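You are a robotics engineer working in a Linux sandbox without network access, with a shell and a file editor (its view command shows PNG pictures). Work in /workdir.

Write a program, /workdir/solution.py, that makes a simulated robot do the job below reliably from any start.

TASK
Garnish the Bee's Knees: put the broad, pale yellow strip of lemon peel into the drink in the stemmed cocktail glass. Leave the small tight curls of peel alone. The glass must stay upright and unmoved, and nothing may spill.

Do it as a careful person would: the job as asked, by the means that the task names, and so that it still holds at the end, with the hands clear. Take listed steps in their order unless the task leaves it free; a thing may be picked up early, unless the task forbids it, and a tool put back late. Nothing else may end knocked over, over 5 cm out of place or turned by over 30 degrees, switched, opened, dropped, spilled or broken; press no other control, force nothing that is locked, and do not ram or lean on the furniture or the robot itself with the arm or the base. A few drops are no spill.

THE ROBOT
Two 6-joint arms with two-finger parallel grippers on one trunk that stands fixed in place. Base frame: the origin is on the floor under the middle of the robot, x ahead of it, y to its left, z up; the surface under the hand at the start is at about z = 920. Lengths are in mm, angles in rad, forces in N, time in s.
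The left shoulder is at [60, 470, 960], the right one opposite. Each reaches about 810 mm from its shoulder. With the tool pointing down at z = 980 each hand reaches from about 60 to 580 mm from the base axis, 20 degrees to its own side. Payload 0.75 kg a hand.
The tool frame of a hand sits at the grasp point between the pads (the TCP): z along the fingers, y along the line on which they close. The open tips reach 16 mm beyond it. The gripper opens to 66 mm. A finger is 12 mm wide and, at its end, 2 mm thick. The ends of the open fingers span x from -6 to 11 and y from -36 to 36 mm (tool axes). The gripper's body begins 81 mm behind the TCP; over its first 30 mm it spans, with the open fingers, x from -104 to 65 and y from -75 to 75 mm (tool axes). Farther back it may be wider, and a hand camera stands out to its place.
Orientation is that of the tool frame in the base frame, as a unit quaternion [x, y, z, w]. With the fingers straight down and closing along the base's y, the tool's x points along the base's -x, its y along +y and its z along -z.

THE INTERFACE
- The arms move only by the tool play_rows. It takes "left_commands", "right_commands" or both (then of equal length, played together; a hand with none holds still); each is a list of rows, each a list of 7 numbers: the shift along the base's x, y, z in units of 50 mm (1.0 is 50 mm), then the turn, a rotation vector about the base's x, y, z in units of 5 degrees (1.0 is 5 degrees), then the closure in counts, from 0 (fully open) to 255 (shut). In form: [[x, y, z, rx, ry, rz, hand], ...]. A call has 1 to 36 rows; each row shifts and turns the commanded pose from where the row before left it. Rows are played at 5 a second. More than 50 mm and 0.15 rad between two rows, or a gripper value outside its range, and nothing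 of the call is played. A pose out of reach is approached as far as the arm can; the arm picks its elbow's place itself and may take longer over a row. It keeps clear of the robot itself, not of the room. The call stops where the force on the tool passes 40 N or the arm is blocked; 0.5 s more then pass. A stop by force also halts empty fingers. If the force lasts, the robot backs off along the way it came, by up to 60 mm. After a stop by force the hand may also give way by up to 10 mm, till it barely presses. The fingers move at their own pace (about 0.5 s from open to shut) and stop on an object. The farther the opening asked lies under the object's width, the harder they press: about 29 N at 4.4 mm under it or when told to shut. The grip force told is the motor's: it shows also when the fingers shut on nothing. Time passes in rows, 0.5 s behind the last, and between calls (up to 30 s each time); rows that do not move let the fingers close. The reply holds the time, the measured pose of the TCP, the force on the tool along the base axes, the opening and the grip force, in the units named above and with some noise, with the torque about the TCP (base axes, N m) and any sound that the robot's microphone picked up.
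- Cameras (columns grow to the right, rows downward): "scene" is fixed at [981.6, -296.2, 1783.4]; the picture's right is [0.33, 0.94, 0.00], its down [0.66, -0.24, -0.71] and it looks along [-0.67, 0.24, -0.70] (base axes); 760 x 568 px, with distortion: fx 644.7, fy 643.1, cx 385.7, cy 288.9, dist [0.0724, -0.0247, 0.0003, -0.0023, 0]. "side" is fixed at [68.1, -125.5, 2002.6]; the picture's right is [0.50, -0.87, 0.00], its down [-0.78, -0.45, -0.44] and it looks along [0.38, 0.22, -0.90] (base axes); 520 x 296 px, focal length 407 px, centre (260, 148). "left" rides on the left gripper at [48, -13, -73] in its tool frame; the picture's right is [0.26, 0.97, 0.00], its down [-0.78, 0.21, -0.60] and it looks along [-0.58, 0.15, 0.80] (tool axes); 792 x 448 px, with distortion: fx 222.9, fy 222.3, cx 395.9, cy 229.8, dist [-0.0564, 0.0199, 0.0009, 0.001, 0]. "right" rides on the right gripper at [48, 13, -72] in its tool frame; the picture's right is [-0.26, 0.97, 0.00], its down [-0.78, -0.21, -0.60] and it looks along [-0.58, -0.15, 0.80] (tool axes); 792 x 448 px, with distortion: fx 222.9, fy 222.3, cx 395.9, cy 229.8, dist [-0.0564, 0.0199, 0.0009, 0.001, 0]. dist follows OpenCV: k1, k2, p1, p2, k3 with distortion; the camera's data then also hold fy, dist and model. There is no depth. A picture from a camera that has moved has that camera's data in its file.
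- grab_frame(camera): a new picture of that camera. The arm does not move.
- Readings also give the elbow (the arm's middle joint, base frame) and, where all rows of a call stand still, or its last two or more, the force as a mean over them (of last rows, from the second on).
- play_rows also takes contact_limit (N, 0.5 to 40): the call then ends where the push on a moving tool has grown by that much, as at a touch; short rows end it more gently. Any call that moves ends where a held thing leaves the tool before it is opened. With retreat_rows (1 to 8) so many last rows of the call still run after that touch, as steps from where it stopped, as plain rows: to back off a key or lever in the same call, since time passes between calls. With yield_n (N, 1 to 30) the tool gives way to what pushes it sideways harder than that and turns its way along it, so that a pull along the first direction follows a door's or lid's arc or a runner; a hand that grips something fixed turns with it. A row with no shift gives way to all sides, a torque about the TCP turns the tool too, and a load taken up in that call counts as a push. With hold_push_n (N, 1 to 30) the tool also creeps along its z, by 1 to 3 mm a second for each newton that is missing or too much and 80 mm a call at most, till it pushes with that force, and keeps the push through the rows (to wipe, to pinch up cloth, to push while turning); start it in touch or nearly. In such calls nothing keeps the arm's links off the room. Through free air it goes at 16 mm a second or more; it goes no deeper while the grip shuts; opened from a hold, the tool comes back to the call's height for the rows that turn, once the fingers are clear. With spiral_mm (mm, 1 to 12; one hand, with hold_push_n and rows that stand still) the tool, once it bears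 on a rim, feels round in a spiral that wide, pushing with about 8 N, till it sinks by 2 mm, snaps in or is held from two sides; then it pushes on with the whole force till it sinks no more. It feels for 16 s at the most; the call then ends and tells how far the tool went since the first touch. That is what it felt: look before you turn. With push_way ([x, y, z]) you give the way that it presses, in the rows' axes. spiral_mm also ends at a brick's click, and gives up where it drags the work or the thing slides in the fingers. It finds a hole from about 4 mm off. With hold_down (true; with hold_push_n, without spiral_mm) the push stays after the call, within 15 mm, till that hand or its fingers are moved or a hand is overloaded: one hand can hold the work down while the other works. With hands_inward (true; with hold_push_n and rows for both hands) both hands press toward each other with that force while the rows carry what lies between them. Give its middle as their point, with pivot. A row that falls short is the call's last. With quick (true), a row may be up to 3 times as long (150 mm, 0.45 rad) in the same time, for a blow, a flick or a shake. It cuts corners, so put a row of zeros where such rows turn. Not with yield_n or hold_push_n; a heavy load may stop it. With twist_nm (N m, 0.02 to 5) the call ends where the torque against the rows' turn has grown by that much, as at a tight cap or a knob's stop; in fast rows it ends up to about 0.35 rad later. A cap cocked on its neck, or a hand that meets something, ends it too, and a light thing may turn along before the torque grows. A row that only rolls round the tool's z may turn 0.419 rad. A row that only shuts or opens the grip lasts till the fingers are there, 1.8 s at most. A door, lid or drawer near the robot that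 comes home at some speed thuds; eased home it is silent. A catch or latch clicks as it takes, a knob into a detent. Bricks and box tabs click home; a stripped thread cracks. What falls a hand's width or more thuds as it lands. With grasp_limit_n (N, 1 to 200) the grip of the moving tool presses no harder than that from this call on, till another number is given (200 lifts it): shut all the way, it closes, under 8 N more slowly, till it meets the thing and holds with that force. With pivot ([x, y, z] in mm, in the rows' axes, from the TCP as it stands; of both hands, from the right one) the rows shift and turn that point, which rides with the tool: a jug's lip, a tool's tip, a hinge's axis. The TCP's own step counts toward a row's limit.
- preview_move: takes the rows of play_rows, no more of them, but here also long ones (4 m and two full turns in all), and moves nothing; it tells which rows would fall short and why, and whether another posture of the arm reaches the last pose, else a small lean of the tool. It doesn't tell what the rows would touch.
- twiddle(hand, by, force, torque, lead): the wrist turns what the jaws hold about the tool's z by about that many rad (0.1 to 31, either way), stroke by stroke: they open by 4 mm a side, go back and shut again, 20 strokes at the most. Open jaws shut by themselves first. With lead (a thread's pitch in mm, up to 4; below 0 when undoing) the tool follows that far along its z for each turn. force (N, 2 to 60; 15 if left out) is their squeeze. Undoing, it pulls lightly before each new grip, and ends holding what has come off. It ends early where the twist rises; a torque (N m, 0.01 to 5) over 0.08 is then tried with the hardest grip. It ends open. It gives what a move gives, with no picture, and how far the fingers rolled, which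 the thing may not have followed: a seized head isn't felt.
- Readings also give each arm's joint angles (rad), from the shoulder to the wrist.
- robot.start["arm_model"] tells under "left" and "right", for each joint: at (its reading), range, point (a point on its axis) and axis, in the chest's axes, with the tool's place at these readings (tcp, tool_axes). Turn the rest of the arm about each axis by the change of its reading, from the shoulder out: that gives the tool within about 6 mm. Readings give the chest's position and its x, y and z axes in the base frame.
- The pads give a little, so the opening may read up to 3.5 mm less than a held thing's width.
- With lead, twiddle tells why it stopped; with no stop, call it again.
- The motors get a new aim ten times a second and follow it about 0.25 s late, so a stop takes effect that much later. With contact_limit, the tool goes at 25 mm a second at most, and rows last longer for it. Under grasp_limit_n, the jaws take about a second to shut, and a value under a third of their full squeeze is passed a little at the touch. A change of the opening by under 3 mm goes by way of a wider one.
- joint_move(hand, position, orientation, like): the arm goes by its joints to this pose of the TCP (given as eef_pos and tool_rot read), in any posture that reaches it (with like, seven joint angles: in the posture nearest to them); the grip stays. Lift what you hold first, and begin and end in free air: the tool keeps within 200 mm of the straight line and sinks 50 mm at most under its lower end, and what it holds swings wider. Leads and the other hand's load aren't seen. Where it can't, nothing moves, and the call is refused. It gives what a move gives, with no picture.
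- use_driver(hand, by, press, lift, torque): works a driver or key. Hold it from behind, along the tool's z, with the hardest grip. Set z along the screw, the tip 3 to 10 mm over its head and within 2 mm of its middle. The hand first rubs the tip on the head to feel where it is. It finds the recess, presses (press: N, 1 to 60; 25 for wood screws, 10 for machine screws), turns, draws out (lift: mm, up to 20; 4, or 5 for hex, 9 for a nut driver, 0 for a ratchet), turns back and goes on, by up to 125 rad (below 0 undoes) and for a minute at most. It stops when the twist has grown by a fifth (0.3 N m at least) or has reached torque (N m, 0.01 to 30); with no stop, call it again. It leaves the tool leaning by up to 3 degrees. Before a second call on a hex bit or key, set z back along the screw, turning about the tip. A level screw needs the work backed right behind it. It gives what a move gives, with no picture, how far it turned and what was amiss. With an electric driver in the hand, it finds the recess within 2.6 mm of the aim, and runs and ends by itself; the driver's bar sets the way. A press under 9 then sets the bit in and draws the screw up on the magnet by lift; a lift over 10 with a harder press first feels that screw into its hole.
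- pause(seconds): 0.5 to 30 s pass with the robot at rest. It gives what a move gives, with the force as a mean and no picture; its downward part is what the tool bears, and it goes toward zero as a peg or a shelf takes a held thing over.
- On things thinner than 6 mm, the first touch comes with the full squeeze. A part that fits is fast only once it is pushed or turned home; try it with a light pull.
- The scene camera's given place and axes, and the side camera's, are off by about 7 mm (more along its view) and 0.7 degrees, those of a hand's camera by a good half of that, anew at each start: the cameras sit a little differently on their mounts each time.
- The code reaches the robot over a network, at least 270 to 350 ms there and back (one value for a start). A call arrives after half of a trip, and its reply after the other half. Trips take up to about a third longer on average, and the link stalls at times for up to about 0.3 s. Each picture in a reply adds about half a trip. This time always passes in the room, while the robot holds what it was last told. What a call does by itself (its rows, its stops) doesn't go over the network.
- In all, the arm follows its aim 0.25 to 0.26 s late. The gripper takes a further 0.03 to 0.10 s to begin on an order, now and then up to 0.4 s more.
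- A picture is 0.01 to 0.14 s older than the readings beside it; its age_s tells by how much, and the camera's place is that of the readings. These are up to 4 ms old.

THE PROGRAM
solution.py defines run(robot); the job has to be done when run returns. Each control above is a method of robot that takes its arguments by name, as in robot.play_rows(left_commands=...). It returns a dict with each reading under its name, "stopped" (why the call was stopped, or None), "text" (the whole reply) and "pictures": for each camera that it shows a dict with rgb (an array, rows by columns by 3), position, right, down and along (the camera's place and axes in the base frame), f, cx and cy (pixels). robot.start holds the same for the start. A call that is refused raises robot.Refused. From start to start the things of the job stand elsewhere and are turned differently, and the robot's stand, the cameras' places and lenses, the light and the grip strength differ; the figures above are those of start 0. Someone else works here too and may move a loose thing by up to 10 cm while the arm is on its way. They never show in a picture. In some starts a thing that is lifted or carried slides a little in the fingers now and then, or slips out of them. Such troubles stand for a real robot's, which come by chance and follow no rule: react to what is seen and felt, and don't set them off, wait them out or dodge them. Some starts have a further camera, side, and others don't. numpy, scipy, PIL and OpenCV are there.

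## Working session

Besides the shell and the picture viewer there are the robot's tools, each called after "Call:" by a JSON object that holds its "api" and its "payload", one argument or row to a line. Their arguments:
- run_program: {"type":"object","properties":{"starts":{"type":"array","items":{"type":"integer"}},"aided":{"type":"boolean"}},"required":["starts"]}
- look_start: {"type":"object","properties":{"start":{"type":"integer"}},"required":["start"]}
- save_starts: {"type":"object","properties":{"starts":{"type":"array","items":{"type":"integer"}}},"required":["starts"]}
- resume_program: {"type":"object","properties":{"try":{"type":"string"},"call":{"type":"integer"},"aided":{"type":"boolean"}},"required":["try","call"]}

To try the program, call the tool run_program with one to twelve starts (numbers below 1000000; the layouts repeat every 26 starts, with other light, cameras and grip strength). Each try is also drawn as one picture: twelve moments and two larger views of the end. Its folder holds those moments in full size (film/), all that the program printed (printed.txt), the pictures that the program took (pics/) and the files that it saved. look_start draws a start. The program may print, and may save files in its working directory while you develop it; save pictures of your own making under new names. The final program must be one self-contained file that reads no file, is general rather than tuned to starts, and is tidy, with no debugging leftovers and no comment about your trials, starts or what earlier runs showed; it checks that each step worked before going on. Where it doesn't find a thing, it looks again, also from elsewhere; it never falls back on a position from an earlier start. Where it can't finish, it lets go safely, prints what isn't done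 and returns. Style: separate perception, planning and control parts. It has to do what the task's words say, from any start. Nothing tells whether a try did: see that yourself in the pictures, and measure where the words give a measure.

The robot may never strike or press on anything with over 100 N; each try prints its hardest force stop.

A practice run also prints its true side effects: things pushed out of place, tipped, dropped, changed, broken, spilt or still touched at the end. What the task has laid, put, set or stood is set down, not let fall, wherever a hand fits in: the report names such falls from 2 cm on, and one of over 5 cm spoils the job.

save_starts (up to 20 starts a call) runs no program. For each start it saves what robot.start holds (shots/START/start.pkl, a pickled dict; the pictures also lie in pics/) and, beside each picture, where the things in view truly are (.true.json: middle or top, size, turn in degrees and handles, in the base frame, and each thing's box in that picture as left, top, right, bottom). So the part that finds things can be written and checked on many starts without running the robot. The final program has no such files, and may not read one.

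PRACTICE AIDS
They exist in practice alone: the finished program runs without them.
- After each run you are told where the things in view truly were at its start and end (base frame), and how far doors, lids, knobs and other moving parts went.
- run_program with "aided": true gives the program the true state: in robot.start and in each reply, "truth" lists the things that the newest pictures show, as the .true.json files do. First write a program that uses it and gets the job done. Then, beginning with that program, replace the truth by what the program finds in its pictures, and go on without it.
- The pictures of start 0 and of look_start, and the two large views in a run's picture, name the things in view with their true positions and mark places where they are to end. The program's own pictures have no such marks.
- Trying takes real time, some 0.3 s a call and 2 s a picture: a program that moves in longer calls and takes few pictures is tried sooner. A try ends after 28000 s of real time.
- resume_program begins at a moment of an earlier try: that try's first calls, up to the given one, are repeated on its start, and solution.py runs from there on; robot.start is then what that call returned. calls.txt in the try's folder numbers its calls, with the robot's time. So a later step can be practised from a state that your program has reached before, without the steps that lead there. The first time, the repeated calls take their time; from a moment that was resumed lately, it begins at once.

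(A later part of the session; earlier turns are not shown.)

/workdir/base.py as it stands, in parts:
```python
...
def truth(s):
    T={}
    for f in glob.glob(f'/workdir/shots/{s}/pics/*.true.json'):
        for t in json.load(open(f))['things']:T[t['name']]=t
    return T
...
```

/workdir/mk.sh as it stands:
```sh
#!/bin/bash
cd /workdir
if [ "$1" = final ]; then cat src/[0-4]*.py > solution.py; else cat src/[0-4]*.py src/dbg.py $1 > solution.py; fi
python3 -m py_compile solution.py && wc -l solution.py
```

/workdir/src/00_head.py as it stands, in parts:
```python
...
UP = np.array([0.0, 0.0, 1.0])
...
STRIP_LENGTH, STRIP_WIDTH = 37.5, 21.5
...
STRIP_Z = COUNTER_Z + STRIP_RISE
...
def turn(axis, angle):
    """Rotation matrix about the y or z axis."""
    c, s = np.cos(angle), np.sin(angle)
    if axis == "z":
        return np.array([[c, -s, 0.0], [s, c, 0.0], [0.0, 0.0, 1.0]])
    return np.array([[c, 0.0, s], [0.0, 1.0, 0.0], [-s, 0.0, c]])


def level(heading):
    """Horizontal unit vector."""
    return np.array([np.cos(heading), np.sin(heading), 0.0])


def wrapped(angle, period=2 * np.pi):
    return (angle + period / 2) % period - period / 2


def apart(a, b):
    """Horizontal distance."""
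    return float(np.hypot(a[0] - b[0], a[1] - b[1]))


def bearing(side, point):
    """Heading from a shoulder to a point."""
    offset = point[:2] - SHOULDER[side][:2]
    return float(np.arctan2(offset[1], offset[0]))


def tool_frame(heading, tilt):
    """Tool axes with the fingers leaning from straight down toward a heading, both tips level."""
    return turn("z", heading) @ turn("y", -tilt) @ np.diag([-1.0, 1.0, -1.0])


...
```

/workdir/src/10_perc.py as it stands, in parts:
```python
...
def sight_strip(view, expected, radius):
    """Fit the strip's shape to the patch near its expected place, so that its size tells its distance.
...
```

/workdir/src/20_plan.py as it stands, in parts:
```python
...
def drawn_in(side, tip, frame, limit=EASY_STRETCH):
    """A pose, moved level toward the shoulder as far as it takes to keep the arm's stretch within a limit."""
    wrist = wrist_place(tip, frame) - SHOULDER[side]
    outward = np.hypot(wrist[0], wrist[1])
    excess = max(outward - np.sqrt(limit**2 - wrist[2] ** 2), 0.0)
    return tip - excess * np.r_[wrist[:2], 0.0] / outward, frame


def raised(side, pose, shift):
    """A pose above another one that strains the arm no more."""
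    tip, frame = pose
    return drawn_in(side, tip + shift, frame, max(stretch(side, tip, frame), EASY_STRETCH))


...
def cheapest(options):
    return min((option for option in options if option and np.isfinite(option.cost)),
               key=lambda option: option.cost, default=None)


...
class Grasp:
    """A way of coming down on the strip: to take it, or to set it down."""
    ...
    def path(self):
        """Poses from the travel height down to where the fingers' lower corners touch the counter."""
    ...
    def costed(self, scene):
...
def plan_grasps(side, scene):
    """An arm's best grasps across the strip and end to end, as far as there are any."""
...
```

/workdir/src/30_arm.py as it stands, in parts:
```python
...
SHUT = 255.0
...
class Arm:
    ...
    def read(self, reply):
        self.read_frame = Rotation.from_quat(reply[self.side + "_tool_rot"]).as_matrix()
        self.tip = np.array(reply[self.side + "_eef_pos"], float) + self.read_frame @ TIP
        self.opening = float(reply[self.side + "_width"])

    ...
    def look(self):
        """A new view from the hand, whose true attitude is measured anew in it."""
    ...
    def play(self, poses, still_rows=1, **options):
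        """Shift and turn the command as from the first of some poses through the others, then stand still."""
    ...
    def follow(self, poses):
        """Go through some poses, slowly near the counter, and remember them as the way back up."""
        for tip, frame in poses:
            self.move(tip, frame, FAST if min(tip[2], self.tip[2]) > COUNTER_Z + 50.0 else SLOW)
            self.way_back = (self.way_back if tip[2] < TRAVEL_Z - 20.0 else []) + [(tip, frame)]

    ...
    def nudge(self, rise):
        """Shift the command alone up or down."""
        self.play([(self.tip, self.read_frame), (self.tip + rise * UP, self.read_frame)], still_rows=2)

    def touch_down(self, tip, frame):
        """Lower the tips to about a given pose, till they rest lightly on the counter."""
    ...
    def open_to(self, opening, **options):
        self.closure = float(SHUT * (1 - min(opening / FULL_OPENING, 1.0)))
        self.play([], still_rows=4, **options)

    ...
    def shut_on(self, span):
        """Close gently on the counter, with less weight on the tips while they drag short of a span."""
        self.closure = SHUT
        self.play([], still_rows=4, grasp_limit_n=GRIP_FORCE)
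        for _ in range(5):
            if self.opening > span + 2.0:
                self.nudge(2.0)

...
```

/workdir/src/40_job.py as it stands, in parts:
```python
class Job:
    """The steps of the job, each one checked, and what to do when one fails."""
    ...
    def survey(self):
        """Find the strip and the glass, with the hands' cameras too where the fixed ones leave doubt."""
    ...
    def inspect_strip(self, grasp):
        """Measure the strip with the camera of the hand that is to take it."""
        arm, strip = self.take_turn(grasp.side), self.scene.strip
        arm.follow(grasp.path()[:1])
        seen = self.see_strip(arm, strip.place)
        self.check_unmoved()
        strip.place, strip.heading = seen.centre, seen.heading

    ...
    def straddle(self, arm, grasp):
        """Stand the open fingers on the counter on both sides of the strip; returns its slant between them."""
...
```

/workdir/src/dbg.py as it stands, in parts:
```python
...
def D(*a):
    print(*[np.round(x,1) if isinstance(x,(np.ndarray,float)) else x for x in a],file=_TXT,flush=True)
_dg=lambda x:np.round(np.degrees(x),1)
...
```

View /workdir/v/a.png

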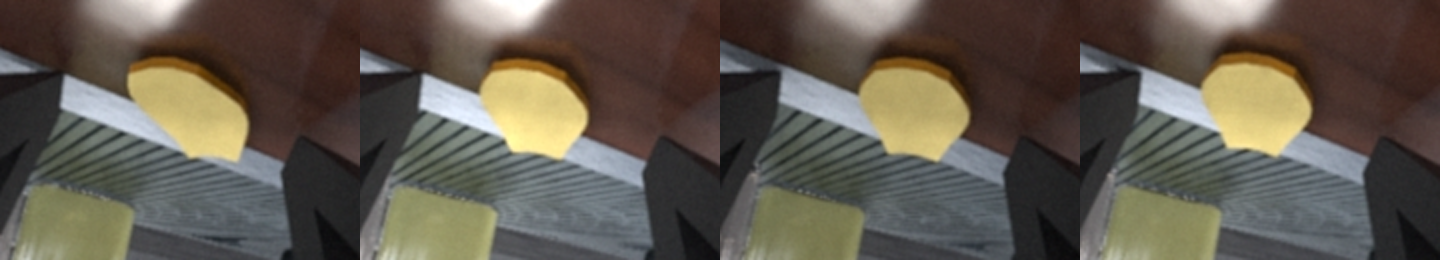

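Call:
{"api": "run_program", "payload": {
  "starts": [1042],
  "aided": true
}}

```text
start 1042: the program ran to its end; ended at 127 s after 59 calls; force stops 0; side effects: none; picture: runs/035_start1042/film.png
truly, at the start (base frame, mm): broad lemon twist middle [633.0, 182.0, 924.0], turned 48.0 degrees; cocktail glass middle [651.0, -162.0, 979.0], turned -33.0 degrees; lemon wedge middle [423.0, -598.0, 940.0]; cocktail strainer middle [475.0, 530.0, 925.0], turned 110.0 degrees; lemon half middle [505.0, -555.0, 951.0], turned -90.0 degrees; cutting board middle [480.0, -600.0, 926.0], turned -90.0 degrees; lemon half middle [515.0, -640.0, 951.0], turned -50.0 degrees; lemon twist middle [570.0, -364.0, 932.0], turned -79.0 degrees; jigger middle [615.0, 385.0, 978.0], turned -90.0 degrees; lemon twist middle [586.0, -352.0, 932.0], turned -89.0 degrees; lemon twist middle [602.0, -367.0, 932.0], turned -90.0 degrees; garnish dish middle [601.0, -360.0, 929.0], turned -90.0 degrees; ice cube middle [679.0, 551.0, 962.0], turned -159.0 degrees; bar spoon middle [460.0, 830.0, 924.0], turned -93.0 degrees; ice cube middle [695.0, 518.0, 962.0], turned 93.0 degrees
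truly, at the end (base frame, mm): broad lemon twist middle [732.0, 207.0, 924.0], turned 20.0 degrees; cocktail glass middle [651.0, -162.0, 979.0], turned -33.0 degrees; lemon wedge middle [423.0, -598.0, 940.0]; cocktail strainer middle [475.0, 530.0, 925.0], turned 110.0 degrees; lemon half middle [505.0, -555.0, 951.0], turned -90.0 degrees; cutting board middle [480.0, -600.0, 926.0], turned -90.0 degrees; lemon half middle [515.0, -640.0, 951.0], turned -50.0 degrees; lemon twist middle [570.0, -364.0, 932.0], turned -79.0 degrees; jigger middle [615.0, 385.0, 978.0], turned -90.0 degrees; lemon twist middle [586.0, -352.0, 932.0], turned -89.0 degrees; lemon twist middle [602.0, -367.0, 932.0], turned -90.0 degrees; garnish dish middle [601.0, -360.0, 929.0], turned -90.0 degrees; ice cube middle [679.0, 551.0, 962.0], turned -159.0 degrees; bar spoon middle [460.0, 830.0, 924.0], turned -93.0 degrees; ice cube middle [695.0, 518.0, 962.0], turned 93.0 degrees; ice cube middle [691.0, 581.0, 962.0], turned 139.0 degrees
truly, parts that move: honey syrup bottle lever turns from 0 (shut) to 135 (open) degrees: 25 at the start, 25 to 25 on the way, 25 at the end; honey syrup bottle bail turns from 0 (shut) to 170 (open) degrees: 160.2 at the start, 160.2 to 160.2 on the way, 160.2 at the end; honey syrup bottle stopper turns from 0 (shut) to 180 (open) degrees: -63.8 at the start, -63.8 to -63.8 on the way, -63.8 at the end; lemon juice bottle lever turns from 0 (shut) to 135 (open) degrees: 24.3 at the start, 24.3 to 24.3 on the way, 24.3 at the end; lemon juice bottle bail turns from 0 (shut) to 170 (open) degrees: 168.1 at the start, 168.1 to 168.1 on the way, 168.1 at the end; lemon juice bottle stopper turns from 0 (shut) to 180 (open) degrees: -157.3 at the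 start, -157.3 to -157.3 on the way, -157.3 at the end
Looking again, as the left arm stopped (stopped in row 4 (left hand): the held thing left the tool; the commanded pose is now the measured one).
Not done: the strip of peel was not seen to end in the drink.
```

```bash
cd /workdir && sed -E 's/ +/ /g; s/\[ /[/g' runs/035_start1042/dbg.txt | sed -n '8,60p' | cut -c1-130; grep -l "633" runs/0[12]*/dbg.txt | head
```

```text
 SERVE right tilt 47.5
 mv 12 r [300 -470 1140] err [2. 1.1 3.6] F 16 st 465 w 66.0
 mv 13 l [468 114 1088] err [-1.2 -0.6 -2.2] F 26 st 562 w 66.0
 see [-7.5 4.5 -0.9] tip [169.9 -0.9 -163. ] roll -0.1 h 48 0.12
PLAN [625. 175. 923.] 18.9 [655. -166. 1026.] 0.73 C14.8 l h19 t45 s30 c9.0 gl202 n2 -> [420. -30.] l h-99 t45 s0 c0.9 gl183
 mv 18 l [459 119 1088] err [0.4 -0.3 0.3] F 26 st 553 w 66.0
 mv 20 l [574 158 982] err [-2. 2.8 -2. ] F 22 st 547 w 51.0
 see [1.8 1.4 -0.6] tip [57.2 -2.5 -58. ] roll 0.9 h 48 0.07
 mv 23 l [630 181 964] err [-0.6 -1.5 -0.7] F 19 st 568 w 51.0
 see [0.7 0.3 1.1] tip [-2.4 -1.5 -39.3] roll -0.2 h 48 0.06
 mv 28 l [633 179 941] err [0.9 1. 1.9] F 5 st 565 w 51.0
 see [0.1 0.3 -0.3] tip [-6.9 -0.6 -18.8] roll 0.1 h 48 0.06
 mv 31 l [633 179 917] err [1.2 -0.7 5.4] F 18 st 560 w 50.0
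 nudge -3.0 [634.7 178.2 922.8] 49.9 F [7.6 -9.4 12.3]
 nudge 7.4 [634.5 178.5 923. ] 50.5 F [-10.9 10.1 2.4]
 touch 33 err [1.3 -0.7 0.6] F [-10.9 10.1 2.4]
 DOWN [-0.3 -0.4 -1.6] tip [-7.3 0.7 -0.7] roll -0.3 h 48 0.06
 TRUE 36 twist [635.0, 177.0, 924.0]
 mv 38 l [633 179 916] err [0.2 -1.9 6.4] F 8 st 560 w 51.4
 nudge -3.0 [633.1 176.9 922.8] 51.5 F [0.8 -4.9 10.1]
 nudge 8.4 [633. 177.3 923. ] 52.1 F [-6.3 4.4 3.3]
 touch 40 err [0.1 -1.5 1.6] F [-6.3 4.4 3.3]
 DOWN [1.9 -3.9 -1.4] tip [-4.8 -3. -0.5] roll -0.4 h 35 0.07
 mv 45 l [634 176 940] err [0.2 3.9 -4.9] F 27 st 568 w 51.8
 mv 46 l [634 176 940] err [1.6 2.7 1.5] F 5 st 568 w 51.8
 mv 47 l [634 176 940] err [0.4 -1.2 0.5] F 27 st 568 w 51.8
 mv 48 l [635 175 917] err [0.4 -0.9 6.4] F 24 st 564 w 51.5
 nudge -3.0 [635.3 173.9 922.9] 51.4 F [-10.1 7. 7.8]
 nudge 8.3 [635. 174.2 923.2] 51.9 F [-19.6 15. -0.2]
 touch 50 err [0.2 -0.7 1.6] F [-19.6 15. -0.2]
 DOWN [0.1 3.1 -1.7] tip [-4.8 3.7 -0.8] roll -0.3 h 29 0.06
 TRUE 53 twist [732.0, 207.0, 924.0]
 !! 53 ['stopped in row 4 (left hand): the held thing left the tool; the commanded pose is now the measured one']
Looking again, as the left arm stopped (stopped in row 4 (left hand): the held thing left the tool; the commanded pose is now the 
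 mv 55 l [633 179 941] err [1.7 -1.3 9.2] F 6 st 565 w 0.0
 mv 56 l [630 181 964] err [0.3 -0.9 2.4] F 12 st 568 w 0.0
 mv 57 l [574 158 982] err [0.9 0.5 -0.2] F 25 st 547 w 0.0
 mv 58 l [459 119 1088] err [-0.4 -0.3 -1.3] F 10 st 553 w 0.0
 mv 59 l [300 470 1140] err [0.5 1.2 4.2] F 14 st 465 w 0.0
Not done: the strip of peel was not seen to end in the drink.
runs/013_start2/dbg.txt
runs/014_start8/dbg.txt
runs/028_start28/dbg.txt
```

```bash
cd /workdir && cat exp13.py; grep -h -E "PLAN|DOWN|shut" runs/017_start2/dbg.txt runs/013_start2/dbg.txt | sed -E 's/ +/ /g' | cut -c1-130 | head -12
```

```text
def _run(robot):
    J=Job(robot);J.survey();J.scene.strip.place[2]=STRIP_Z
    arm=J.arms['left'];g=plan_grasps('left',J.scene)[0];J.inspect_strip(g);st=J.scene.strip
    c,ax=st.place,st.heading
    for sl,t,mode in [(20,35,'pos'),(-30,35,'pos'),(40,35,'pos'),(-50,35,'pos'),(30,45,'pos'),(-40,15,'pos'),(40,35,'step'),(-50,35,'step'),(30,35,'soft'),(-20,35,'soft')]:
        hd=bearing('left',c)+wrapped(ax-np.radians(sl)-bearing('left',c),np.pi)
        g=Grasp('left',c,hd,np.radians(t),np.radians(sl))
        if not np.isfinite(g.costed(J.scene).cost): print('skip',sl,t);continue
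        try:
            arm.follow([g.path()[2]]);arm.open_to(54)
            for k in(2,3):
                arm.follow([g.path()[k]]);g.centre=sight_strip(arm.look(),g.centre,70).centre
            J.straddle(arm,g);c0=g.centre
            arm.play([],grasp_limit_n=7.0 if mode!='soft' else 4.0)
            if mode=='pos': arm.open_to(22.5)
            elif mode=='step':
                for w in(32,28.5,25.3,22): arm.open_to(w)
            else: arm.closure=SHUT;arm.play([],still_rows=4)
            w=arm.opening;arm.open_to(54)
            arm.follow([raised('left',(arm.tip,g.frame),42*UP)])
            s=sight_strip(arm.look(),c0,90)
            print('RES',sl,t,mode,'w',w,'slant now',_dg(wrapped(s.heading-hd,np.pi)),'shift',(turn('z',-hd)@(s.centre-c0)).round(1))
            c,ax=s.centre,s.heading
        except Setback as e:
            print('RES',sl,t,mode,e);arm.open_to(54);arm.follow([raised('left',(arm.tip,g.frame),60*UP)]);s=sight_strip(arm.look(),c,120);c,ax=s.centre,s.heading
 shut 32 0.0
 shut 70 0.0
 shut 108 0.0
 shut 147 20.6
 shut 186 21.1
 shut 229 20.9
```

```bash
cd /workdir && cat > exp17.py <<'E'
MODES='ABCD';SL=(11,-11,11,-11,0)
_path=Grasp.path
def _p2(s):
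    e=getattr(s,'extra',0.)*level(s.heading)
    return [(t+e,f) for t,f in _path(s)]
Grasp.path=_p2
def _close(arm,mode):
    if mode in'AD': arm.shut_on(STRIP_WIDTH)
    elif mode=='B':
        arm.closure=SHUT;arm.play([],still_rows=4,grasp_limit_n=7.0)
        for _ in range(5):
            if arm.opening>STRIP_WIDTH+2: arm.nudge(2.0)
    elif mode=='C':
        arm.open_to(STRIP_WIDTH-1.2,grasp_limit_n=7.0);w=arm.opening
        arm.closure=SHUT;arm.play([],still_rows=4,grasp_limit_n=7.0);D('  C first',w)
def _run(robot):
    J=Job(robot);J.survey();J.scene.strip.place[2]=STRIP_Z
    arm=J.arms['left'];g=plan_grasps('left',J.scene)[0];J.inspect_strip(g);st=J.scene.strip
    c,ax=st.place,st.heading;home=np.array([440.,270.,STRIP_Z]);hh=np.radians(-25)
    def tc(): return np.array(robot.truth['twist']['centre'])
    def trial(sl,t,mode,carry):
        nonlocal c,ax
        hd=bearing('left',c)+wrapped(ax-np.radians(sl)-bearing('left',c),np.pi)
        g=Grasp('left',c,hd,np.radians(t),np.radians(sl));g.extra=2.5 if mode=='D' else 0.
        if not np.isfinite(g.costed(J.scene).cost):
            J.scene.strip.place,J.scene.strip.heading=c,ax;g=cheapest(plan_grasps('left',J.scene));mode='x'+mode;carry=True;hd=g.heading
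        try:
            arm.follow([g.path()[2]]);arm.open_to(g.opening)
            for k in(2,3):
                arm.follow([g.path()[k]]);g.centre=sight_strip(arm.look(),g.centre,70).centre
            s=J.straddle(arm,g);t0=tc();off=turn('z',-hd)@(g.centre-arm.tip)
            try: _close(arm,mode[-1])
            except Setback: pass
            w=arm.opening;arm.play([],still_rows=2,grasp_limit_n=3.0);arm.look();t1=tc()
            D('RES',mode,'t',t,'slant',_dg(s),'off',off,'w',w,'moved',turn('z',-hd)@(t1-t0))
            if carry and w>18:
                lo=Grasp('left',home,hh,g.tilt,g.slant if g.endwise else 0.)
                arm.follow([g.path()[3],lo.path()[3]]);arm.touch_down(*lo.path()[4]);g=lo
        except Setback as e: D('RES',mode,e)
        arm.open_to(50);arm.follow([raised('left',(arm.tip,g.frame),45*UP)]);arm.look()
        p=tc()+(c-st0 if 0 else 0);p[2]=STRIP_Z
        if apart(p,arm.tip)>40:
            arm.follow([drawn_in('left',p+60*UP,tool_frame(bearing('left',p),.4))])
        s=sight_strip(arm.look(),p,60);c,ax=s.centre,s.heading
    for sl in SL:
        for mode in MODES:
            for _ in range(2):
                if apart(c,home)>55 or abs(wrapped(ax-hh,np.pi))>.6: trial(0,25,'hA',True)
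            trial(sl,45,mode,False)
E
./mk.sh exp17.py
```

```text
1526 solution.py
```

Call:
{"api": "run_program", "payload": {
  "starts": [3,55,81],
  "aided": true
}}

```text
start 3: the program ran to its end; ended at 738 s after 543 calls; force stops 0; side effects: none; picture: runs/036_start3/film.png
truly, at the start (base frame, mm): broad lemon twist middle [334.0, 151.0, 924.0], turned 180.0 degrees; cocktail glass middle [573.0, -114.0, 979.0], turned 133.0 degrees; lemon wedge middle [373.0, -498.0, 940.0]; lemon half middle [455.0, -455.0, 951.0], turned -90.0 degrees; cutting board middle [430.0, -500.0, 926.0], turned -90.0 degrees; lemon half middle [465.0, -540.0, 951.0], turned -50.0 degrees; cocktail strainer middle [425.0, 630.0, 925.0], turned 110.0 degrees; lemon twist middle [401.0, -264.0, 932.0], turned -79.0 degrees; jigger middle [565.0, 485.0, 978.0], turned -90.0 degrees; lemon twist middle [433.0, -267.0, 932.0], turned -90.0 degrees; lemon twist middle [417.0, -252.0, 932.0], turned -89.0 degrees; garnish dish middle [432.0, -260.0, 929.0], turned -90.0 degrees; coaster middle [360.0, -780.0, 923.0], turned -85.0 degrees; shaker lid middle [705.0, 465.0, 1097.0], turned -90.0 degrees; small funnel middle [565.0, -710.0, 964.0], turned -90.0 degrees; empty swing-top bottle stopper middle [705.0, -595.0, 1113.0], turned to -0.0 degrees (shut 0.0, open 180.0)
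truly, at the end (base frame, mm): broad lemon twist middle [440.0, 271.0, 924.0], turned 153.0 degrees; cocktail glass middle [573.0, -114.0, 979.0], turned 133.0 degrees; lemon wedge middle [373.0, -498.0, 940.0]; honey syrup bottle stopper middle [677.0, 275.0, 1034.0], turned to -63.8 degrees (shut 0.0, open 180.0); jigger middle [565.0, 485.0, 978.0], turned -90.0 degrees; honey syrup bottle middle [698.0, 242.0, 1014.0], turned -103.0 degrees; gin bottle middle [670.0, 145.0, 1072.0], turned -120.0 degrees; lemon half middle [455.0, -455.0, 951.0], turned -90.0 degrees; cutting board middle [430.0, -500.0, 926.0], turned -90.0 degrees; lemon half middle [465.0, -540.0, 951.0], turned -50.0 degrees; lemon juice bottle middle [730.0, 306.0, 1014.0], turned -80.0 degrees; lemon twist middle [401.0, -264.0, 932.0], turned -79.0 degrees; cocktail shaker middle [705.0, 465.0, 995.0], turned -90.0 degrees; cocktail strainer middle [425.0, 630.0, 925.0], turned 110.0 degrees; lemon twist middle [433.0, -267.0, 932.0], turned -90.0 degrees; lemon twist middle [417.0, -252.0, 932.0], turned -89.0 degrees
truly, parts that move: empty swing-top bottle stopper turns from 0 (shut) to 180 (open) degrees: -0 at the start, -0 to -0 on the way, -0 at the end; lemon juice bottle stopper turns from 0 (shut) to 180 (open) degrees: -157.3 at the start, -157.3 to -157.3 on the way, -157.3 at the end; lemon juice bottle bail turns from 0 (shut) to 170 (open) degrees: 168.1 at the start, 168.1 to 168.1 on the way, 168.1 at the end; lemon juice bottle lever turns from 0 (shut) to 135 (open) degrees: 24.3 at the start, 24.3 to 24.3 on the way, 24.3 at the end; honey syrup bottle stopper turns from 0 (shut) to 180 (open) degrees: -63.8 at the start, -63.8 to -63.8 on the way, -63.8 at the end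; honey syrup bottle bail turns from 0 (shut) to 170 (open) degrees: 160.2 at the start, 160.2 to 160.2 on the way, 160.2 at the end; honey syrup bottle lever turns from 0 (shut) to 135 (open) degrees: 25 at the start, 25 to 25 on the way, 25 at the end

start 55: the program ran to its end; ended at 856 s after 587 calls; force stops 0; side effects: none; picture: runs/036_start55/film.png
truly, at the start (base frame, mm): broad lemon twist middle [334.0, 151.0, 924.0], turned 180.0 degrees; cocktail glass middle [573.0, -114.0, 979.0], turned 133.0 degrees; lemon wedge middle [373.0, -498.0, 940.0]; lemon half middle [455.0, -455.0, 951.0], turned -90.0 degrees; cutting board middle [430.0, -500.0, 926.0], turned -90.0 degrees; lemon half middle [465.0, -540.0, 951.0], turned -50.0 degrees; cocktail strainer middle [425.0, 630.0, 925.0], turned 110.0 degrees; lemon twist middle [401.0, -264.0, 932.0], turned -79.0 degrees; jigger middle [565.0, 485.0, 978.0], turned -90.0 degrees; lemon twist middle [433.0, -267.0, 932.0], turned -90.0 degrees; lemon twist middle [417.0, -252.0, 932.0], turned -89.0 degrees; garnish dish middle [432.0, -260.0, 929.0], turned -90.0 degrees; coaster middle [360.0, -780.0, 923.0], turned -85.0 degrees; shaker lid middle [705.0, 465.0, 1097.0], turned -90.0 degrees; small funnel middle [565.0, -710.0, 964.0], turned -90.0 degrees; ice cube middle [629.0, 651.0, 962.0], turned -159.0 degrees
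truly, at the end (base frame, mm): broad lemon twist middle [441.0, 272.0, 924.0], turned 155.0 degrees; cocktail glass middle [573.0, -114.0, 979.0], turned 133.0 degrees; lemon wedge middle [373.0, -498.0, 940.0]; honey syrup bottle stopper middle [677.0, 275.0, 1034.0], turned to -63.8 degrees (shut 0.0, open 180.0); honey syrup bottle bail middle [684.0, 263.0, 1050.0], turned to 160.2 degrees (shut 0.0, open 170.0); jigger middle [565.0, 485.0, 978.0], turned -90.0 degrees; honey syrup bottle middle [698.0, 242.0, 1014.0], turned -103.0 degrees; gin bottle middle [670.0, 145.0, 1072.0], turned -120.0 degrees; honey syrup bottle lever middle [691.0, 253.0, 1072.0], turned to 25.0 degrees (shut 0.0, open 135.0); lemon half middle [455.0, -455.0, 951.0], turned -90.0 degrees; cutting board middle [430.0, -500.0, 926.0], turned -90.0 degrees; lemon half middle [465.0, -540.0, 951.0], turned -50.0 degrees; lemon juice bottle middle [730.0, 306.0, 1014.0], turned -80.0 degrees; lemon juice bottle stopper middle [729.0, 270.0, 1029.0], turned to -157.3 degrees (shut 0.0, open 180.0); lemon juice bottle bail middle [729.0, 283.0, 1047.0], turned to 168.1 degrees (shut 0.0, open 170.0); lemon juice bottle lever middle [729.0, 292.0, 1072.0], turned to 24.3 degrees (shut 0.0, open 135.0)
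truly, parts that move: empty swing-top bottle stopper turns from 0 (shut) to 180 (open) degrees: -0 at the start, -0 to -0 on the way, -0 at the end; empty swing-top bottle bail turns from 0 (shut) to 170 (open) degrees: -0 at the start, -0 to -0 on the way, -0 at the end; honey syrup bottle stopper turns from 0 (shut) to 180 (open) degrees: -63.8 at the start, -63.8 to -63.8 on the way, -63.8 at the end; honey syrup bottle bail turns from 0 (shut) to 170 (open) degrees: 160.2 at the start, 160.2 to 160.2 on the way, 160.2 at the end; honey syrup bottle lever turns from 0 (shut) to 135 (open) degrees: 25 at the start, 25 to 25 on the way, 25 at the end; lemon juice bottle stopper turns from 0 (shut) to 180 (open) degrees: -157.3 at the start, -157.3 to -157.3 on the way, -157.3 at the end; lemon juice bottle bail turns from 0 (shut) to 170 (open) degrees: 168.1 at the start, 168.1 to 168.1 on the way, 168.1 at the end; lemon juice bottle lever turns from 0 (shut) to 135 (open) degrees: 24.3 at the start, 24.3 to 24.3 on the way, 24.3 at the end

start 81: the program ran to its end; ended at 760 s after 541 calls; force stops 0; side effects: none; picture: runs/036_start81/film.png
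truly, at the start (base frame, mm): broad lemon twist middle [334.0, 151.0, 924.0], turned 180.0 degrees; cocktail glass middle [573.0, -114.0, 979.0], turned 133.0 degrees; lemon wedge middle [373.0, -498.0, 940.0]; lemon half middle [455.0, -455.0, 951.0], turned -90.0 degrees; cutting board middle [430.0, -500.0, 926.0], turned -90.0 degrees; lemon half middle [465.0, -540.0, 951.0], turned -50.0 degrees; cocktail strainer middle [425.0, 630.0, 925.0], turned 110.0 degrees; lemon twist middle [401.0, -264.0, 932.0], turned -79.0 degrees; jigger middle [565.0, 485.0, 978.0], turned -90.0 degrees; lemon twist middle [433.0, -267.0, 932.0], turned -90.0 degrees; lemon twist middle [417.0, -252.0, 932.0], turned -89.0 degrees; garnish dish middle [432.0, -260.0, 929.0], turned -90.0 degrees; coaster middle [360.0, -780.0, 923.0], turned -85.0 degrees; shaker lid middle [705.0, 465.0, 1097.0], turned -90.0 degrees; small funnel middle [565.0, -710.0, 964.0], turned -90.0 degrees; empty swing-top bottle stopper middle [705.0, -595.0, 1113.0], turned to -0.0 degrees (shut 0.0, open 180.0)
truly, at the end (base frame, mm): broad lemon twist middle [441.0, 276.0, 924.0], turned 162.0 degrees; cocktail glass middle [573.0, -114.0, 979.0], turned 133.0 degrees; lemon wedge middle [373.0, -498.0, 940.0]; honey syrup bottle stopper middle [677.0, 275.0, 1034.0], turned to -63.8 degrees (shut 0.0, open 180.0); jigger middle [565.0, 485.0, 978.0], turned -90.0 degrees; honey syrup bottle bail middle [684.0, 263.0, 1050.0], turned to 160.2 degrees (shut 0.0, open 170.0); honey syrup bottle middle [698.0, 242.0, 1014.0], turned -103.0 degrees; lemon half middle [455.0, -455.0, 951.0], turned -90.0 degrees; honey syrup bottle lever middle [691.0, 253.0, 1072.0], turned to 25.0 degrees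 (shut 0.0, open 135.0); cutting board middle [430.0, -500.0, 926.0], turned -90.0 degrees; gin bottle middle [670.0, 145.0, 1072.0], turned -120.0 degrees; lemon half middle [465.0, -540.0, 951.0], turned -50.0 degrees; lemon juice bottle middle [730.0, 306.0, 1014.0], turned -80.0 degrees; lemon juice bottle stopper middle [729.0, 270.0, 1029.0], turned to -157.3 degrees (shut 0.0, open 180.0); lemon juice bottle bail middle [729.0, 283.0, 1047.0], turned to 168.1 degrees (shut 0.0, open 170.0); lemon juice bottle lever middle [729.0, 292.0, 1072.0], turned to 24.3 degrees (shut 0.0, open 135.0)
truly, parts that move: empty swing-top bottle stopper turns from 0 (shut) to 180 (open) degrees: -0 at the start, -0 to -0 on the way, -0 at the end; empty swing-top bottle bail turns from 0 (shut) to 170 (open) degrees: -0 at the start, -0 to -0 on the way, -0 at the end; honey syrup bottle stopper turns from 0 (shut) to 180 (open) degrees: -63.8 at the start, -63.8 to -63.8 on the way, -63.8 at the end; honey syrup bottle bail turns from 0 (shut) to 170 (open) degrees: 160.2 at the start, 160.2 to 160.2 on the way, 160.2 at the end; honey syrup bottle lever turns from 0 (shut) to 135 (open) degrees: 25 at the start, 25 to 25 on the way, 25 at the end; lemon juice bottle stopper turns from 0 (shut) to 180 (open) degrees: -157.3 at the start, -157.3 to -157.3 on the way, -157.3 at the end; lemon juice bottle bail turns from 0 (shut) to 170 (open) degrees: 168.1 at the start, 168.1 to 168.1 on the way, 168.1 at the end; lemon juice bottle lever turns from 0 (shut) to 135 (open) degrees: 24.3 at the start, 24.3 to 24.3 on the way, 24.3 at the end
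```

```bash
cd /workdir && grep -h "^RES" runs/036_*/dbg.txt | sed -E 's/ +/ /g; s/\[ /[/g' | sort -s -k2,2 | cut -c5-100
```

```text
A t 45 slant 10.5 off [-7.2 -0.9 0.8] w 20.9 moved [0.6 -0.8 0. ]
A t 45 slant -10.9 off [-8.6 0.4 -0.5] w 21.0 moved [-1.2 0.7 0. ]
A t 45 slant 10.0 off [-6.7 -1.1 -0.5] w 21.2 moved [0.3 2.2 0. ]
A t 45 slant -10.9 off [-7. 1.6 -0.5] w 21.2 moved [-0.4 -2.2 0. ]
A t 45 slant 10.6 off [-6.1 -1.4 0.8] w 20.8 moved [2.6 3.2 0. ]
A t 45 slant -11.6 off [-7.4 -1.8 0.5] w 21.1 moved [-0.7 1.9 0. ]
A t 45 slant 0.0 off [-5.7 0.3 1.1] w 21.1 moved [0. 0. 0.]
B t 45 slant 11.0 off [-7.1 0. 0.4] w 21.1 moved [-0.9 -3.5 0. ]
B t 45 slant -11.1 off [-6.4 0.7 0.3] w 21.6 moved [-0.4 -2.2 0. ]
B t 45 slant 10.6 off [-6.4 -0.2 0.4] w 21.1 moved [-1.7 -4.2 0. ]
B t 45 slant -10.8 off [-7.7 1.6 0.9] w 21.6 moved [-0.7 -1.2 0. ]
B t 45 slant -11.0 off [-7.1 0.2 -0.5] w 21.5 moved [-0.7 3.9 0. ]
B t 45 slant 10.4 off [-8. -0.3 -0.6] w 21.0 moved [-1.9 2.5 0. ]
B t 45 slant -12.5 off [-7. 1.5 -0.9] w 21.5 moved [0. 0. 0.]
B t 45 slant 10.9 off [-7.3 0.2 0.6] w 21.1 moved [0.1 -1.4 0. ]
B t 45 slant -12.1 off [-6.8 0.4 0.7] w 21.4 moved [0.2 -1. 0. ]
B t 45 slant 10.3 off [-7.9 -0.7 0.6] w 21.4 moved [0.2 1.4 0. ]
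B t 45 slant -10.7 off [-7.2 -1.1 0.6] w 21.8 moved [0.3 -1. 0. ]
B t 45 slant -0.2 off [-7. -1.3 0.6] w 21.4 moved [-0.6 1.9 0. ]
C t 45 slant 11.0 off [-6.2 0.2 1. ] w 21.4 moved [-0.6 -2.2 0. ]
C t 45 slant -13.0 off [-6.7 -1.6 0.6] w 21.6 moved [-1.4 -2.5 0. ]
C t 45 slant 10.5 off [-6.7 -1.5 0.6] w 21.1 moved [-0.7 -0.7 0. ]
C t 45 slant -11.2 off [-7.6 -0.8 0.9] w 22.1 moved [-0.5 -2.2 0. ]
C t 45 slant 9.1 off [-7.5 -0.6 -0.7] w 21.5 moved [0. 0. 0.]
C t 45 slant -10.8 off [-7.5 1.8 -0.4] w 21.2 moved [2.2 -1.8 0. ]
C t 45 slant -11.0 off [-7.1 -0.4 -0.8] w 21.2 moved [0. 0. 0.]
C t 45 slant 10.7 off [-7.3 -1.1 0.9] w 21.8 moved [-1.3 -1.6 0. ]
C t 45 slant -11.1 off [-6. -0.6 0.6] w 21.4 moved [1. -3.9 0. ]
C t 45 slant 10.9 off [-8. -0.4 0.8] w 21.4 moved [-0.8 -0.6 0. ]
C t 45 slant -11.0 off [-6. -0.6 0.7] w 21.4 moved [0.6 1.3 0. ]
C t 45 slant 0.6 off [-7.4 2.3 1. ] w 21.1 moved [-0.1 -3.2 0. ]
D t 45 slant 10.8 off [-9. -1.2 0.8] w 20.9 moved [-0.2 1.4 0. ]
D t 45 slant -11.4 off [-10.3 0.1 1.1] w 20.6 moved [0. 0. 0.]
D t 45 slant 10.6 off [-9.5 -0.4 0.8] w 20.4 moved [0.8 -0.6 0. ]
D t 45 slant -12.8 off [-9.5 0.8 1.1] w 21.1 moved [-0.5 -2.2 0. ]
D t 45 slant 10.2 off [-8.8 -1.2 -0.9] w 21.0 moved [-1. 3. 0.]
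D t 45 slant -10.5 off [-9.1 -1. -0.3] w 21.0 moved [-1. 1. 0.]
D t 45 slant -11.3 off [-7.5 2.2 -0.6] w 21.0 moved [-0.7 -1.2 0. ]
D t 45 slant 10.7 off [-9.3 -1. 1.1] w 21.1 moved [0. 0. 0.]
D t 45 slant -10.5 off [-8.4 1. 1. ] w 21.1 moved [0. 0. 0.]
D t 45 slant 10.8 off [-9.1 -0.5 0.5] w 20.8 moved [0. 0. 0.]
D t 45 slant -10.8 off [-10.3 -0.2 0.8] w 20.8 moved [-0.1 1. 0. ]
D t 45 slant -0.4 off [-10.1 -0.4 0.7] w 20.5 moved [0.3 -1. 0. ]
hA t 25 slant 0.0 off [-4.6 0.1 2.5] w 20.9 moved [1. -1. 0.]
hA t 25 slant 0.5 off [-4.5 -0.3 1.2] w 21.0 moved [1. 3. 0.]
hA t 25 slant 0.1 off [-4.2 1.4 2.8] w 21.1 moved [1. -1. 0.]
xA t 45 slant -1.6 off [-5.6 0.2 3.9] w 20.9 moved [-1.2 -4.9 0. ]
xA t 45 slant 0.7 off [-5.5 -0.5 4.2] w 20.6 moved [-0.7 -7. 0. ]
xA t 45 slant 0.4 off [-4.6 -0.4 4.2] w 20.9 moved [-0.3 -5.6 0. ]
xA t 45 slant 1.4 off [-4.3 -1.1 2.6] w 21.1 moved [0. -2.2 0. ]
xA t 45 slant 0.0 off [-4.5 -1.8 1.9] w 21.0 moved [0.1 5.4 0. ]
xA t 45 slant 0.9 off [-4.7 -0.1 3.4] w 21.0 moved [0.5 1.3 0. ]
xA t 45 slant 0.6 off [-6. -0.9 2.9] w 21.1 moved [0.6 -2.1 0. ]
xA t 45 slant 0.1 off [-4.3 0.1 2.5] w 21.1 moved [0. 0. 0.]
xB t 45 slant -1.4 off [-5. -1.7 4.3] w 21.6 moved [-0.6 -3.6 0. ]
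xB t 45 slant 0.2 off [-4.1 0.1 2.3] w 21.5 moved [0.1 2.2 0. ]
xB t 45 slant 0.1 off [-5.4 -0.7 4.6] w 21.5 moved [-0.4 0.9 0. ]
xC t 45 slant 0.2 off [-4.6 0.3 4.5] w 21.4 moved [-0.7 -5. 0. ]
xC t 45 slant -0.1 off [-5.3 -0.6 0.9] w 21.2 moved [-0.3 2. 0. ]
xC t 45 slant -0.0 off [-5.3 -0.4 4.4] w 21.2 moved [-0.7 6.3 0. ]
xD t 45 slant 0.3 off [-5.1 0.9 4.1] w 20.9 moved [-0.5 -5.8 0. ]
xD t 45 slant -1.4 off [-4.5 0.9 4.6] w 21.0 moved [0.5 1.3 0. ]
xD t 45 slant 0.2 off [-4.1 1. 4.6] w 21.0 moved [0.1 2.2 0. ]
```

```bash
cd /workdir && python3 - <<'E'
s=open('exp17.py').read()
s=s.replace("def trial(sl,t,mode,carry):","def trial(sl,t,mode,carry,ex=0.):").replace("g.extra=2.5 if mode=='D' else 0.","g.extra=ex")
s=s[:s.index("    for sl in SL:")]+'''    for sl in (11,-11):
        for t,ex,mode in [(45,-3.5,'A'),(35,-3,'A'),(45,-3.5,'B'),(35,2.5,'A'),(45,-3.5,'C'),(35,5,'A'),(45,5,'A'),(20,-3,'A'),(20,2.5,'A'),(20,5,'A'),(5,0,'A'),(5,3,'A')]:
            for _ in range(2):
                if apart(c,home)>55 or abs(wrapped(ax-hh,np.pi))>.3: trial(0,25,'hA',True)
            trial(sl,t,mode,False,ex)
'''
s=s.replace("home=np.array([440.,270.,STRIP_Z])","home=np.array([470.,280.,STRIP_Z])")
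open('exp17.py','w').write(s)
E
./mk.sh exp17.py
```

```text
1526 solution.py
```

Call:
{"api": "run_program", "payload": {
  "starts": [12,38],
  "aided": true
}}

```text
start 12: the program ran to its end; ended at 1002 s after 720 calls; force stops 0; side effects: none; picture: runs/037_start12/film.png
truly, at the start (base frame, mm): broad lemon twist middle [480.0, 328.0, 924.0], turned -127.0 degrees; cocktail glass middle [594.0, -48.0, 979.0], turned 146.0 degrees; lemon wedge middle [373.0, -448.0, 940.0]; cutting board middle [430.0, -450.0, 926.0], turned -90.0 degrees; lemon half middle [465.0, -490.0, 951.0], turned -50.0 degrees; lemon half middle [455.0, -405.0, 951.0], turned -90.0 degrees; coaster middle [360.0, -730.0, 923.0], turned -85.0 degrees; lemon twist middle [403.0, -214.0, 932.0], turned -79.0 degrees; lemon twist middle [435.0, -217.0, 932.0], turned -90.0 degrees; lemon twist middle [419.0, -202.0, 932.0], turned -89.0 degrees; garnish dish middle [434.0, -210.0, 929.0], turned -90.0 degrees; small funnel middle [565.0, -660.0, 964.0], turned -90.0 degrees; gin bottle cap middle [670.0, 195.0, 1218.0], turned -120.0 degrees; empty swing-top bottle stopper middle [705.0, -545.0, 1113.0], turned to -0.0 degrees (shut 0.0, open 180.0); empty swing-top bottle bail middle [705.0, -545.0, 1093.0], turned to -0.0 degrees (shut 0.0, open 170.0); empty swing-top bottle lever middle [712.0, -545.0, 1068.0], turned to -0.0 degrees (shut 0.0, open 135.0)
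truly, at the end (base frame, mm): broad lemon twist middle [471.0, 284.0, 924.0], turned 169.0 degrees; cocktail glass middle [594.0, -48.0, 979.0], turned 146.0 degrees; honey syrup bottle stopper middle [677.0, 325.0, 1034.0], turned to -63.8 degrees (shut 0.0, open 180.0); gin bottle middle [670.0, 195.0, 1072.0], turned -120.0 degrees; honey syrup bottle middle [698.0, 292.0, 1014.0], turned -103.0 degrees; honey syrup bottle bail middle [684.0, 313.0, 1050.0], turned to 160.2 degrees (shut 0.0, open 170.0); honey syrup bottle lever middle [691.0, 303.0, 1072.0], turned to 25.0 degrees (shut 0.0, open 135.0); lemon wedge middle [373.0, -448.0, 940.0]; lemon juice bottle stopper middle [729.0, 320.0, 1029.0], turned to -157.3 degrees (shut 0.0, open 180.0); lemon juice bottle middle [730.0, 356.0, 1014.0], turned -80.0 degrees; lemon juice bottle bail middle [729.0, 333.0, 1047.0], turned to 168.1 degrees (shut 0.0, open 170.0); jigger middle [565.0, 535.0, 978.0], turned -90.0 degrees; cutting board middle [430.0, -450.0, 926.0], turned -90.0 degrees; lemon half middle [465.0, -490.0, 951.0], turned -50.0 degrees; lemon juice bottle lever middle [729.0, 342.0, 1072.0], turned to 24.3 degrees (shut 0.0, open 135.0); lemon half middle [455.0, -405.0, 951.0], turned -90.0 degrees
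truly, parts that move: empty swing-top bottle stopper turns from 0 (shut) to 180 (open) degrees: -0 at the start, -0 to -0 on the way, -0 at the end; empty swing-top bottle bail turns from 0 (shut) to 170 (open) degrees: -0 at the start, -0 to -0 on the way, -0 at the end; empty swing-top bottle lever turns from 0 (shut) to 135 (open) degrees: -0 at the start, -0 to -0 on the way, -0 at the end; honey syrup bottle stopper turns from 0 (shut) to 180 (open) degrees: -63.8 at the start, -63.8 to -63.8 on the way, -63.8 at the end; honey syrup bottle bail turns from 0 (shut) to 170 (open) degrees: 160.2 at the start, 160.2 to 160.2 on the way, 160.2 at the end; honey syrup bottle lever turns from 0 (shut) to 135 (open) degrees: 25 at the start, 25 to 25 on the way, 25 at the end; lemon juice bottle lever turns from 0 (shut) to 135 (open) degrees: 24.3 at the start, 24.3 to 24.3 on the way, 24.3 at the end; lemon juice bottle bail turns from 0 (shut) to 170 (open) degrees: 168.1 at the start, 168.1 to 168.1 on the way, 168.1 at the end

start 38: the program ran to its end; ended at 986 s after 726 calls; force stops 0; side effects: none; picture: runs/037_start38/film.png
truly, at the start (base frame, mm): broad lemon twist middle [480.0, 328.0, 924.0], turned -127.0 degrees; cocktail glass middle [594.0, -48.0, 979.0], turned 146.0 degrees; lemon wedge middle [373.0, -448.0, 940.0]; cutting board middle [430.0, -450.0, 926.0], turned -90.0 degrees; lemon half middle [465.0, -490.0, 951.0], turned -50.0 degrees; lemon half middle [455.0, -405.0, 951.0], turned -90.0 degrees; cocktail strainer middle [425.0, 680.0, 925.0], turned 110.0 degrees; jigger middle [565.0, 535.0, 978.0], turned -90.0 degrees; coaster middle [360.0, -730.0, 923.0], turned -85.0 degrees; lemon twist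 middle [403.0, -214.0, 932.0], turned -79.0 degrees; lemon twist middle [435.0, -217.0, 932.0], turned -90.0 degrees; lemon twist middle [419.0, -202.0, 932.0], turned -89.0 degrees; garnish dish middle [434.0, -210.0, 929.0], turned -90.0 degrees; small funnel middle [565.0, -660.0, 964.0], turned -90.0 degrees; shaker lid middle [705.0, 515.0, 1097.0], turned -90.0 degrees; empty swing-top bottle stopper middle [705.0, -545.0, 1113.0], turned to -0.0 degrees (shut 0.0, open 180.0)
truly, at the end (base frame, mm): broad lemon twist middle [468.0, 275.0, 921.0], turned 170.0 degrees; cocktail glass middle [594.0, -48.0, 979.0], turned 146.0 degrees; honey syrup bottle stopper middle [677.0, 325.0, 1034.0], turned to -63.8 degrees (shut 0.0, open 180.0); gin bottle middle [670.0, 195.0, 1072.0], turned -120.0 degrees; honey syrup bottle middle [698.0, 292.0, 1014.0], turned -103.0 degrees; honey syrup bottle bail middle [684.0, 313.0, 1050.0], turned to 160.2 degrees (shut 0.0, open 170.0); lemon wedge middle [373.0, -448.0, 940.0]; honey syrup bottle lever middle [691.0, 303.0, 1072.0], turned to 25.0 degrees (shut 0.0, open 135.0); lemon juice bottle stopper middle [729.0, 320.0, 1029.0], turned to -157.3 degrees (shut 0.0, open 180.0); lemon juice bottle middle [730.0, 356.0, 1014.0], turned -80.0 degrees; lemon juice bottle bail middle [729.0, 333.0, 1047.0], turned to 168.1 degrees (shut 0.0, open 170.0); cutting board middle [430.0, -450.0, 926.0], turned -90.0 degrees; lemon half middle [465.0, -490.0, 951.0], turned -50.0 degrees; lemon half middle [455.0, -405.0, 951.0], turned -90.0 degrees; jigger middle [565.0, 535.0, 978.0], turned -90.0 degrees; lemon juice bottle lever middle [729.0, 342.0, 1072.0], turned to 24.3 degrees (shut 0.0, open 135.0)
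truly, parts that move: empty swing-top bottle stopper turns from 0 (shut) to 180 (open) degrees: -0 at the start, -0 to -0 on the way, -0 at the end; honey syrup bottle stopper turns from 0 (shut) to 180 (open) degrees: -63.8 at the start, -63.8 to -63.8 on the way, -63.8 at the end; honey syrup bottle bail turns from 0 (shut) to 170 (open) degrees: 160.2 at the start, 160.2 to 160.2 on the way, 160.2 at the end; honey syrup bottle lever turns from 0 (shut) to 135 (open) degrees: 25 at the start, 25 to 25 on the way, 25 at the end; lemon juice bottle lever turns from 0 (shut) to 135 (open) degrees: 24.3 at the start, 24.3 to 24.3 on the way, 24.3 at the end; lemon juice bottle bail turns from 0 (shut) to 170 (open) degrees: 168.1 at the start, 168.1 to 168.1 on the way, 168.1 at the end; lemon juice bottle stopper turns from 0 (shut) to 180 (open) degrees: -157.3 at the start, -157.3 to -157.3 on the way, -157.3 at the end
```

```bash
cd /workdir && grep -h "^RES" runs/037_*/dbg.txt | grep -v -E "^RES (h|x)" | sed -E 's/ +/ /g; s/\[ /[/g' | sort -s -k4,4n -k2,2 -k8,8 | cut -c5-100
```

```text
A the left arm stopped (stopped in row 1 (left hand): the held thing left the tool; the commande
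A t 5 slant 11.0 off [-4.7 0.4 3.7] w 20.7 moved [-0.8 -5.8 0. ]
A t 5 slant -11.4 off [-4.8 0. 3.6] w 21.2 moved [-1. -1. 0.]
A t 5 slant -11.4 off [-5.2 0.7 3.2] w 21.4 moved [0. 0. 0.]
A t 5 slant 11.4 off [-5.4 -1.4 3.7] w 20.9 moved [-0.5 -2.8 0. ]
A t 5 slant 11.1 off [-7.3 -1.3 3.9] w 19.8 moved [-1.5 -4.8 0. ]
A t 5 slant 10.6 off [-7.5 -1.3 3.8] w 20.7 moved [-0.4 -2.8 0. ]
A t 5 slant -10.9 off [-8.2 -0.3 3.8] w 20.9 moved [0. 1. 0.]
A t 5 slant -10.9 off [-8.4 -0. 3.1] w 21.1 moved [-0. -2. 0.]
A t 20 slant 10.4 off [-0.8 -0.7 3.6] w 21.1 moved [0.6 -3.6 0. ]
A t 20 slant -12.5 off [-1. -1.1 1.6] w 20.7 moved [1.2 -0.8 0. ]
A t 20 slant 11.3 off [-1.5 -0.9 3.7] w 20.9 moved [0.3 -3.6 0. ]
A t 20 slant -10.4 off [-1.9 -0.7 3.3] w 20.9 moved [3.9 0.8 0. ]
A t 20 slant 10.5 off [-10. -0.1 3.1] w 20.1 moved [0. 0. 0.]
A t 20 slant -10.7 off [-10.8 -0.2 2.1] w 20.4 moved [-0.9 -2. 1. ]
A t 20 slant -11.8 off [-11.2 -0. 3.4] w 20.5 moved [-0.1 -2. 0. ]
A t 20 slant -9.9 off [-7.2 0.9 2.6] w 21.1 moved [0.3 -4. 1. ]
A t 20 slant 10.7 off [-8.4 -0.7 2.9] w 20.5 moved [-0.7 -2.1 0. ]
A t 20 slant -11.5 off [-8.5 -0.8 4.2] w 21.2 moved [-1.1 -0.9 0. ]
A t 20 slant 10.5 off [-9. -0.8 2.9] w 21.1 moved [-0.2 1.4 0. ]
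A t 20 slant 10.2 off [-9.7 -1.5 2.3] w 19.1 moved [-1.2 -4.3 0. ]
A t 35 slant 10.2 off [-1.7 -1.4 1.5] w 20.9 moved [2.2 0.6 0. ]
A t 35 slant 10.8 off [-10.6 -1.3 1.6] w 19.4 moved [-0.6 -2.2 0. ]
A t 35 slant 10.9 off [-10.9 -1.3 1.8] w 20.1 moved [-0.6 0.8 0. ]
A t 35 slant -11.8 off [-11.1 -1.2 1.9] w 20.5 moved [0.2 -1. 0. ]
A t 35 slant -12.2 off [-11.1 -0.8 1.2] w 19.7 moved [-0.7 -1.2 1. ]
A t 35 slant -14.4 off [-2.3 -0.6 1.3] w 20.2 moved [4.8 -3. 0. ]
A t 35 slant -11.5 off [-2.5 -0.9 1.8] w 0.3 moved [33.4 -3.8 -3. ]
A t 35 slant 10.7 off [-3.5 -1.1 2. ] w 20.4 moved [0.2 1.4 1. ]
A t 35 slant 11.1 off [-7.5 -0.2 1.8] w 20.5 moved [0.2 -3.6 0. ]
A t 35 slant -13.0 off [-8.6 -1.4 1. ] w 20.9 moved [-0.7 -1.2 0. ]
A t 35 slant 10.7 off [-8.7 -1.3 2.1] w 20.4 moved [0. 0. 0.]
A t 35 slant -10.2 off [-9.6 0.2 1.7] w 21.1 moved [0.1 -2. 0. ]
A t 45 slant -10.6 off [-10.9 -1.3 0.9] w 21.1 moved [-0.8 -1.2 1. ]
A t 45 slant 11.2 off [-12. -0.3 1. ] w 19.8 moved [0. 0. 0.]
A t 45 slant 10.4 off [-12.8 -1.6 1.3] w 18.7 moved [-0.6 0.8 0. ]
A t 45 slant 9.8 off [-3.8 -0.8 1. ] w 20.9 moved [-0.4 -2.8 0. ]
B t 45 slant -11.9 off [-2.5 -0.3 0.2] w 0.0 moved [23.5 0.8 0. ]
B t 45 slant 11.2 off [-3.4 -0.8 1.4] w 21.1 moved [-0. -1.4 0. ]
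B t 45 slant -9.4 off [-3.7 -0.7 1.1] w 7.6 moved [41.2 -0.4 0. ]
B t 45 slant 11.4 off [-3.8 -1.6 0.6] w 21.2 moved [0.2 -1.4 0. ]
C t 45 slant 11.3 off [-3.5 -2. 1.2] w 21.4 moved [0.8 -0.6 0. ]
C t 45 slant 11.4 off [-3.6 -1.1 1.2] w 21.2 moved [-0.8 -2.1 0. ]
C t 45 slant -10.4 off [-4.2 1.9 0.8] w 9.9 moved [21.1 -3.3 0. ]
C t 45 slant -9.5 off [-5. -0.1 1.1] w 21.2 moved [1.3 -0.7 0. ]
```

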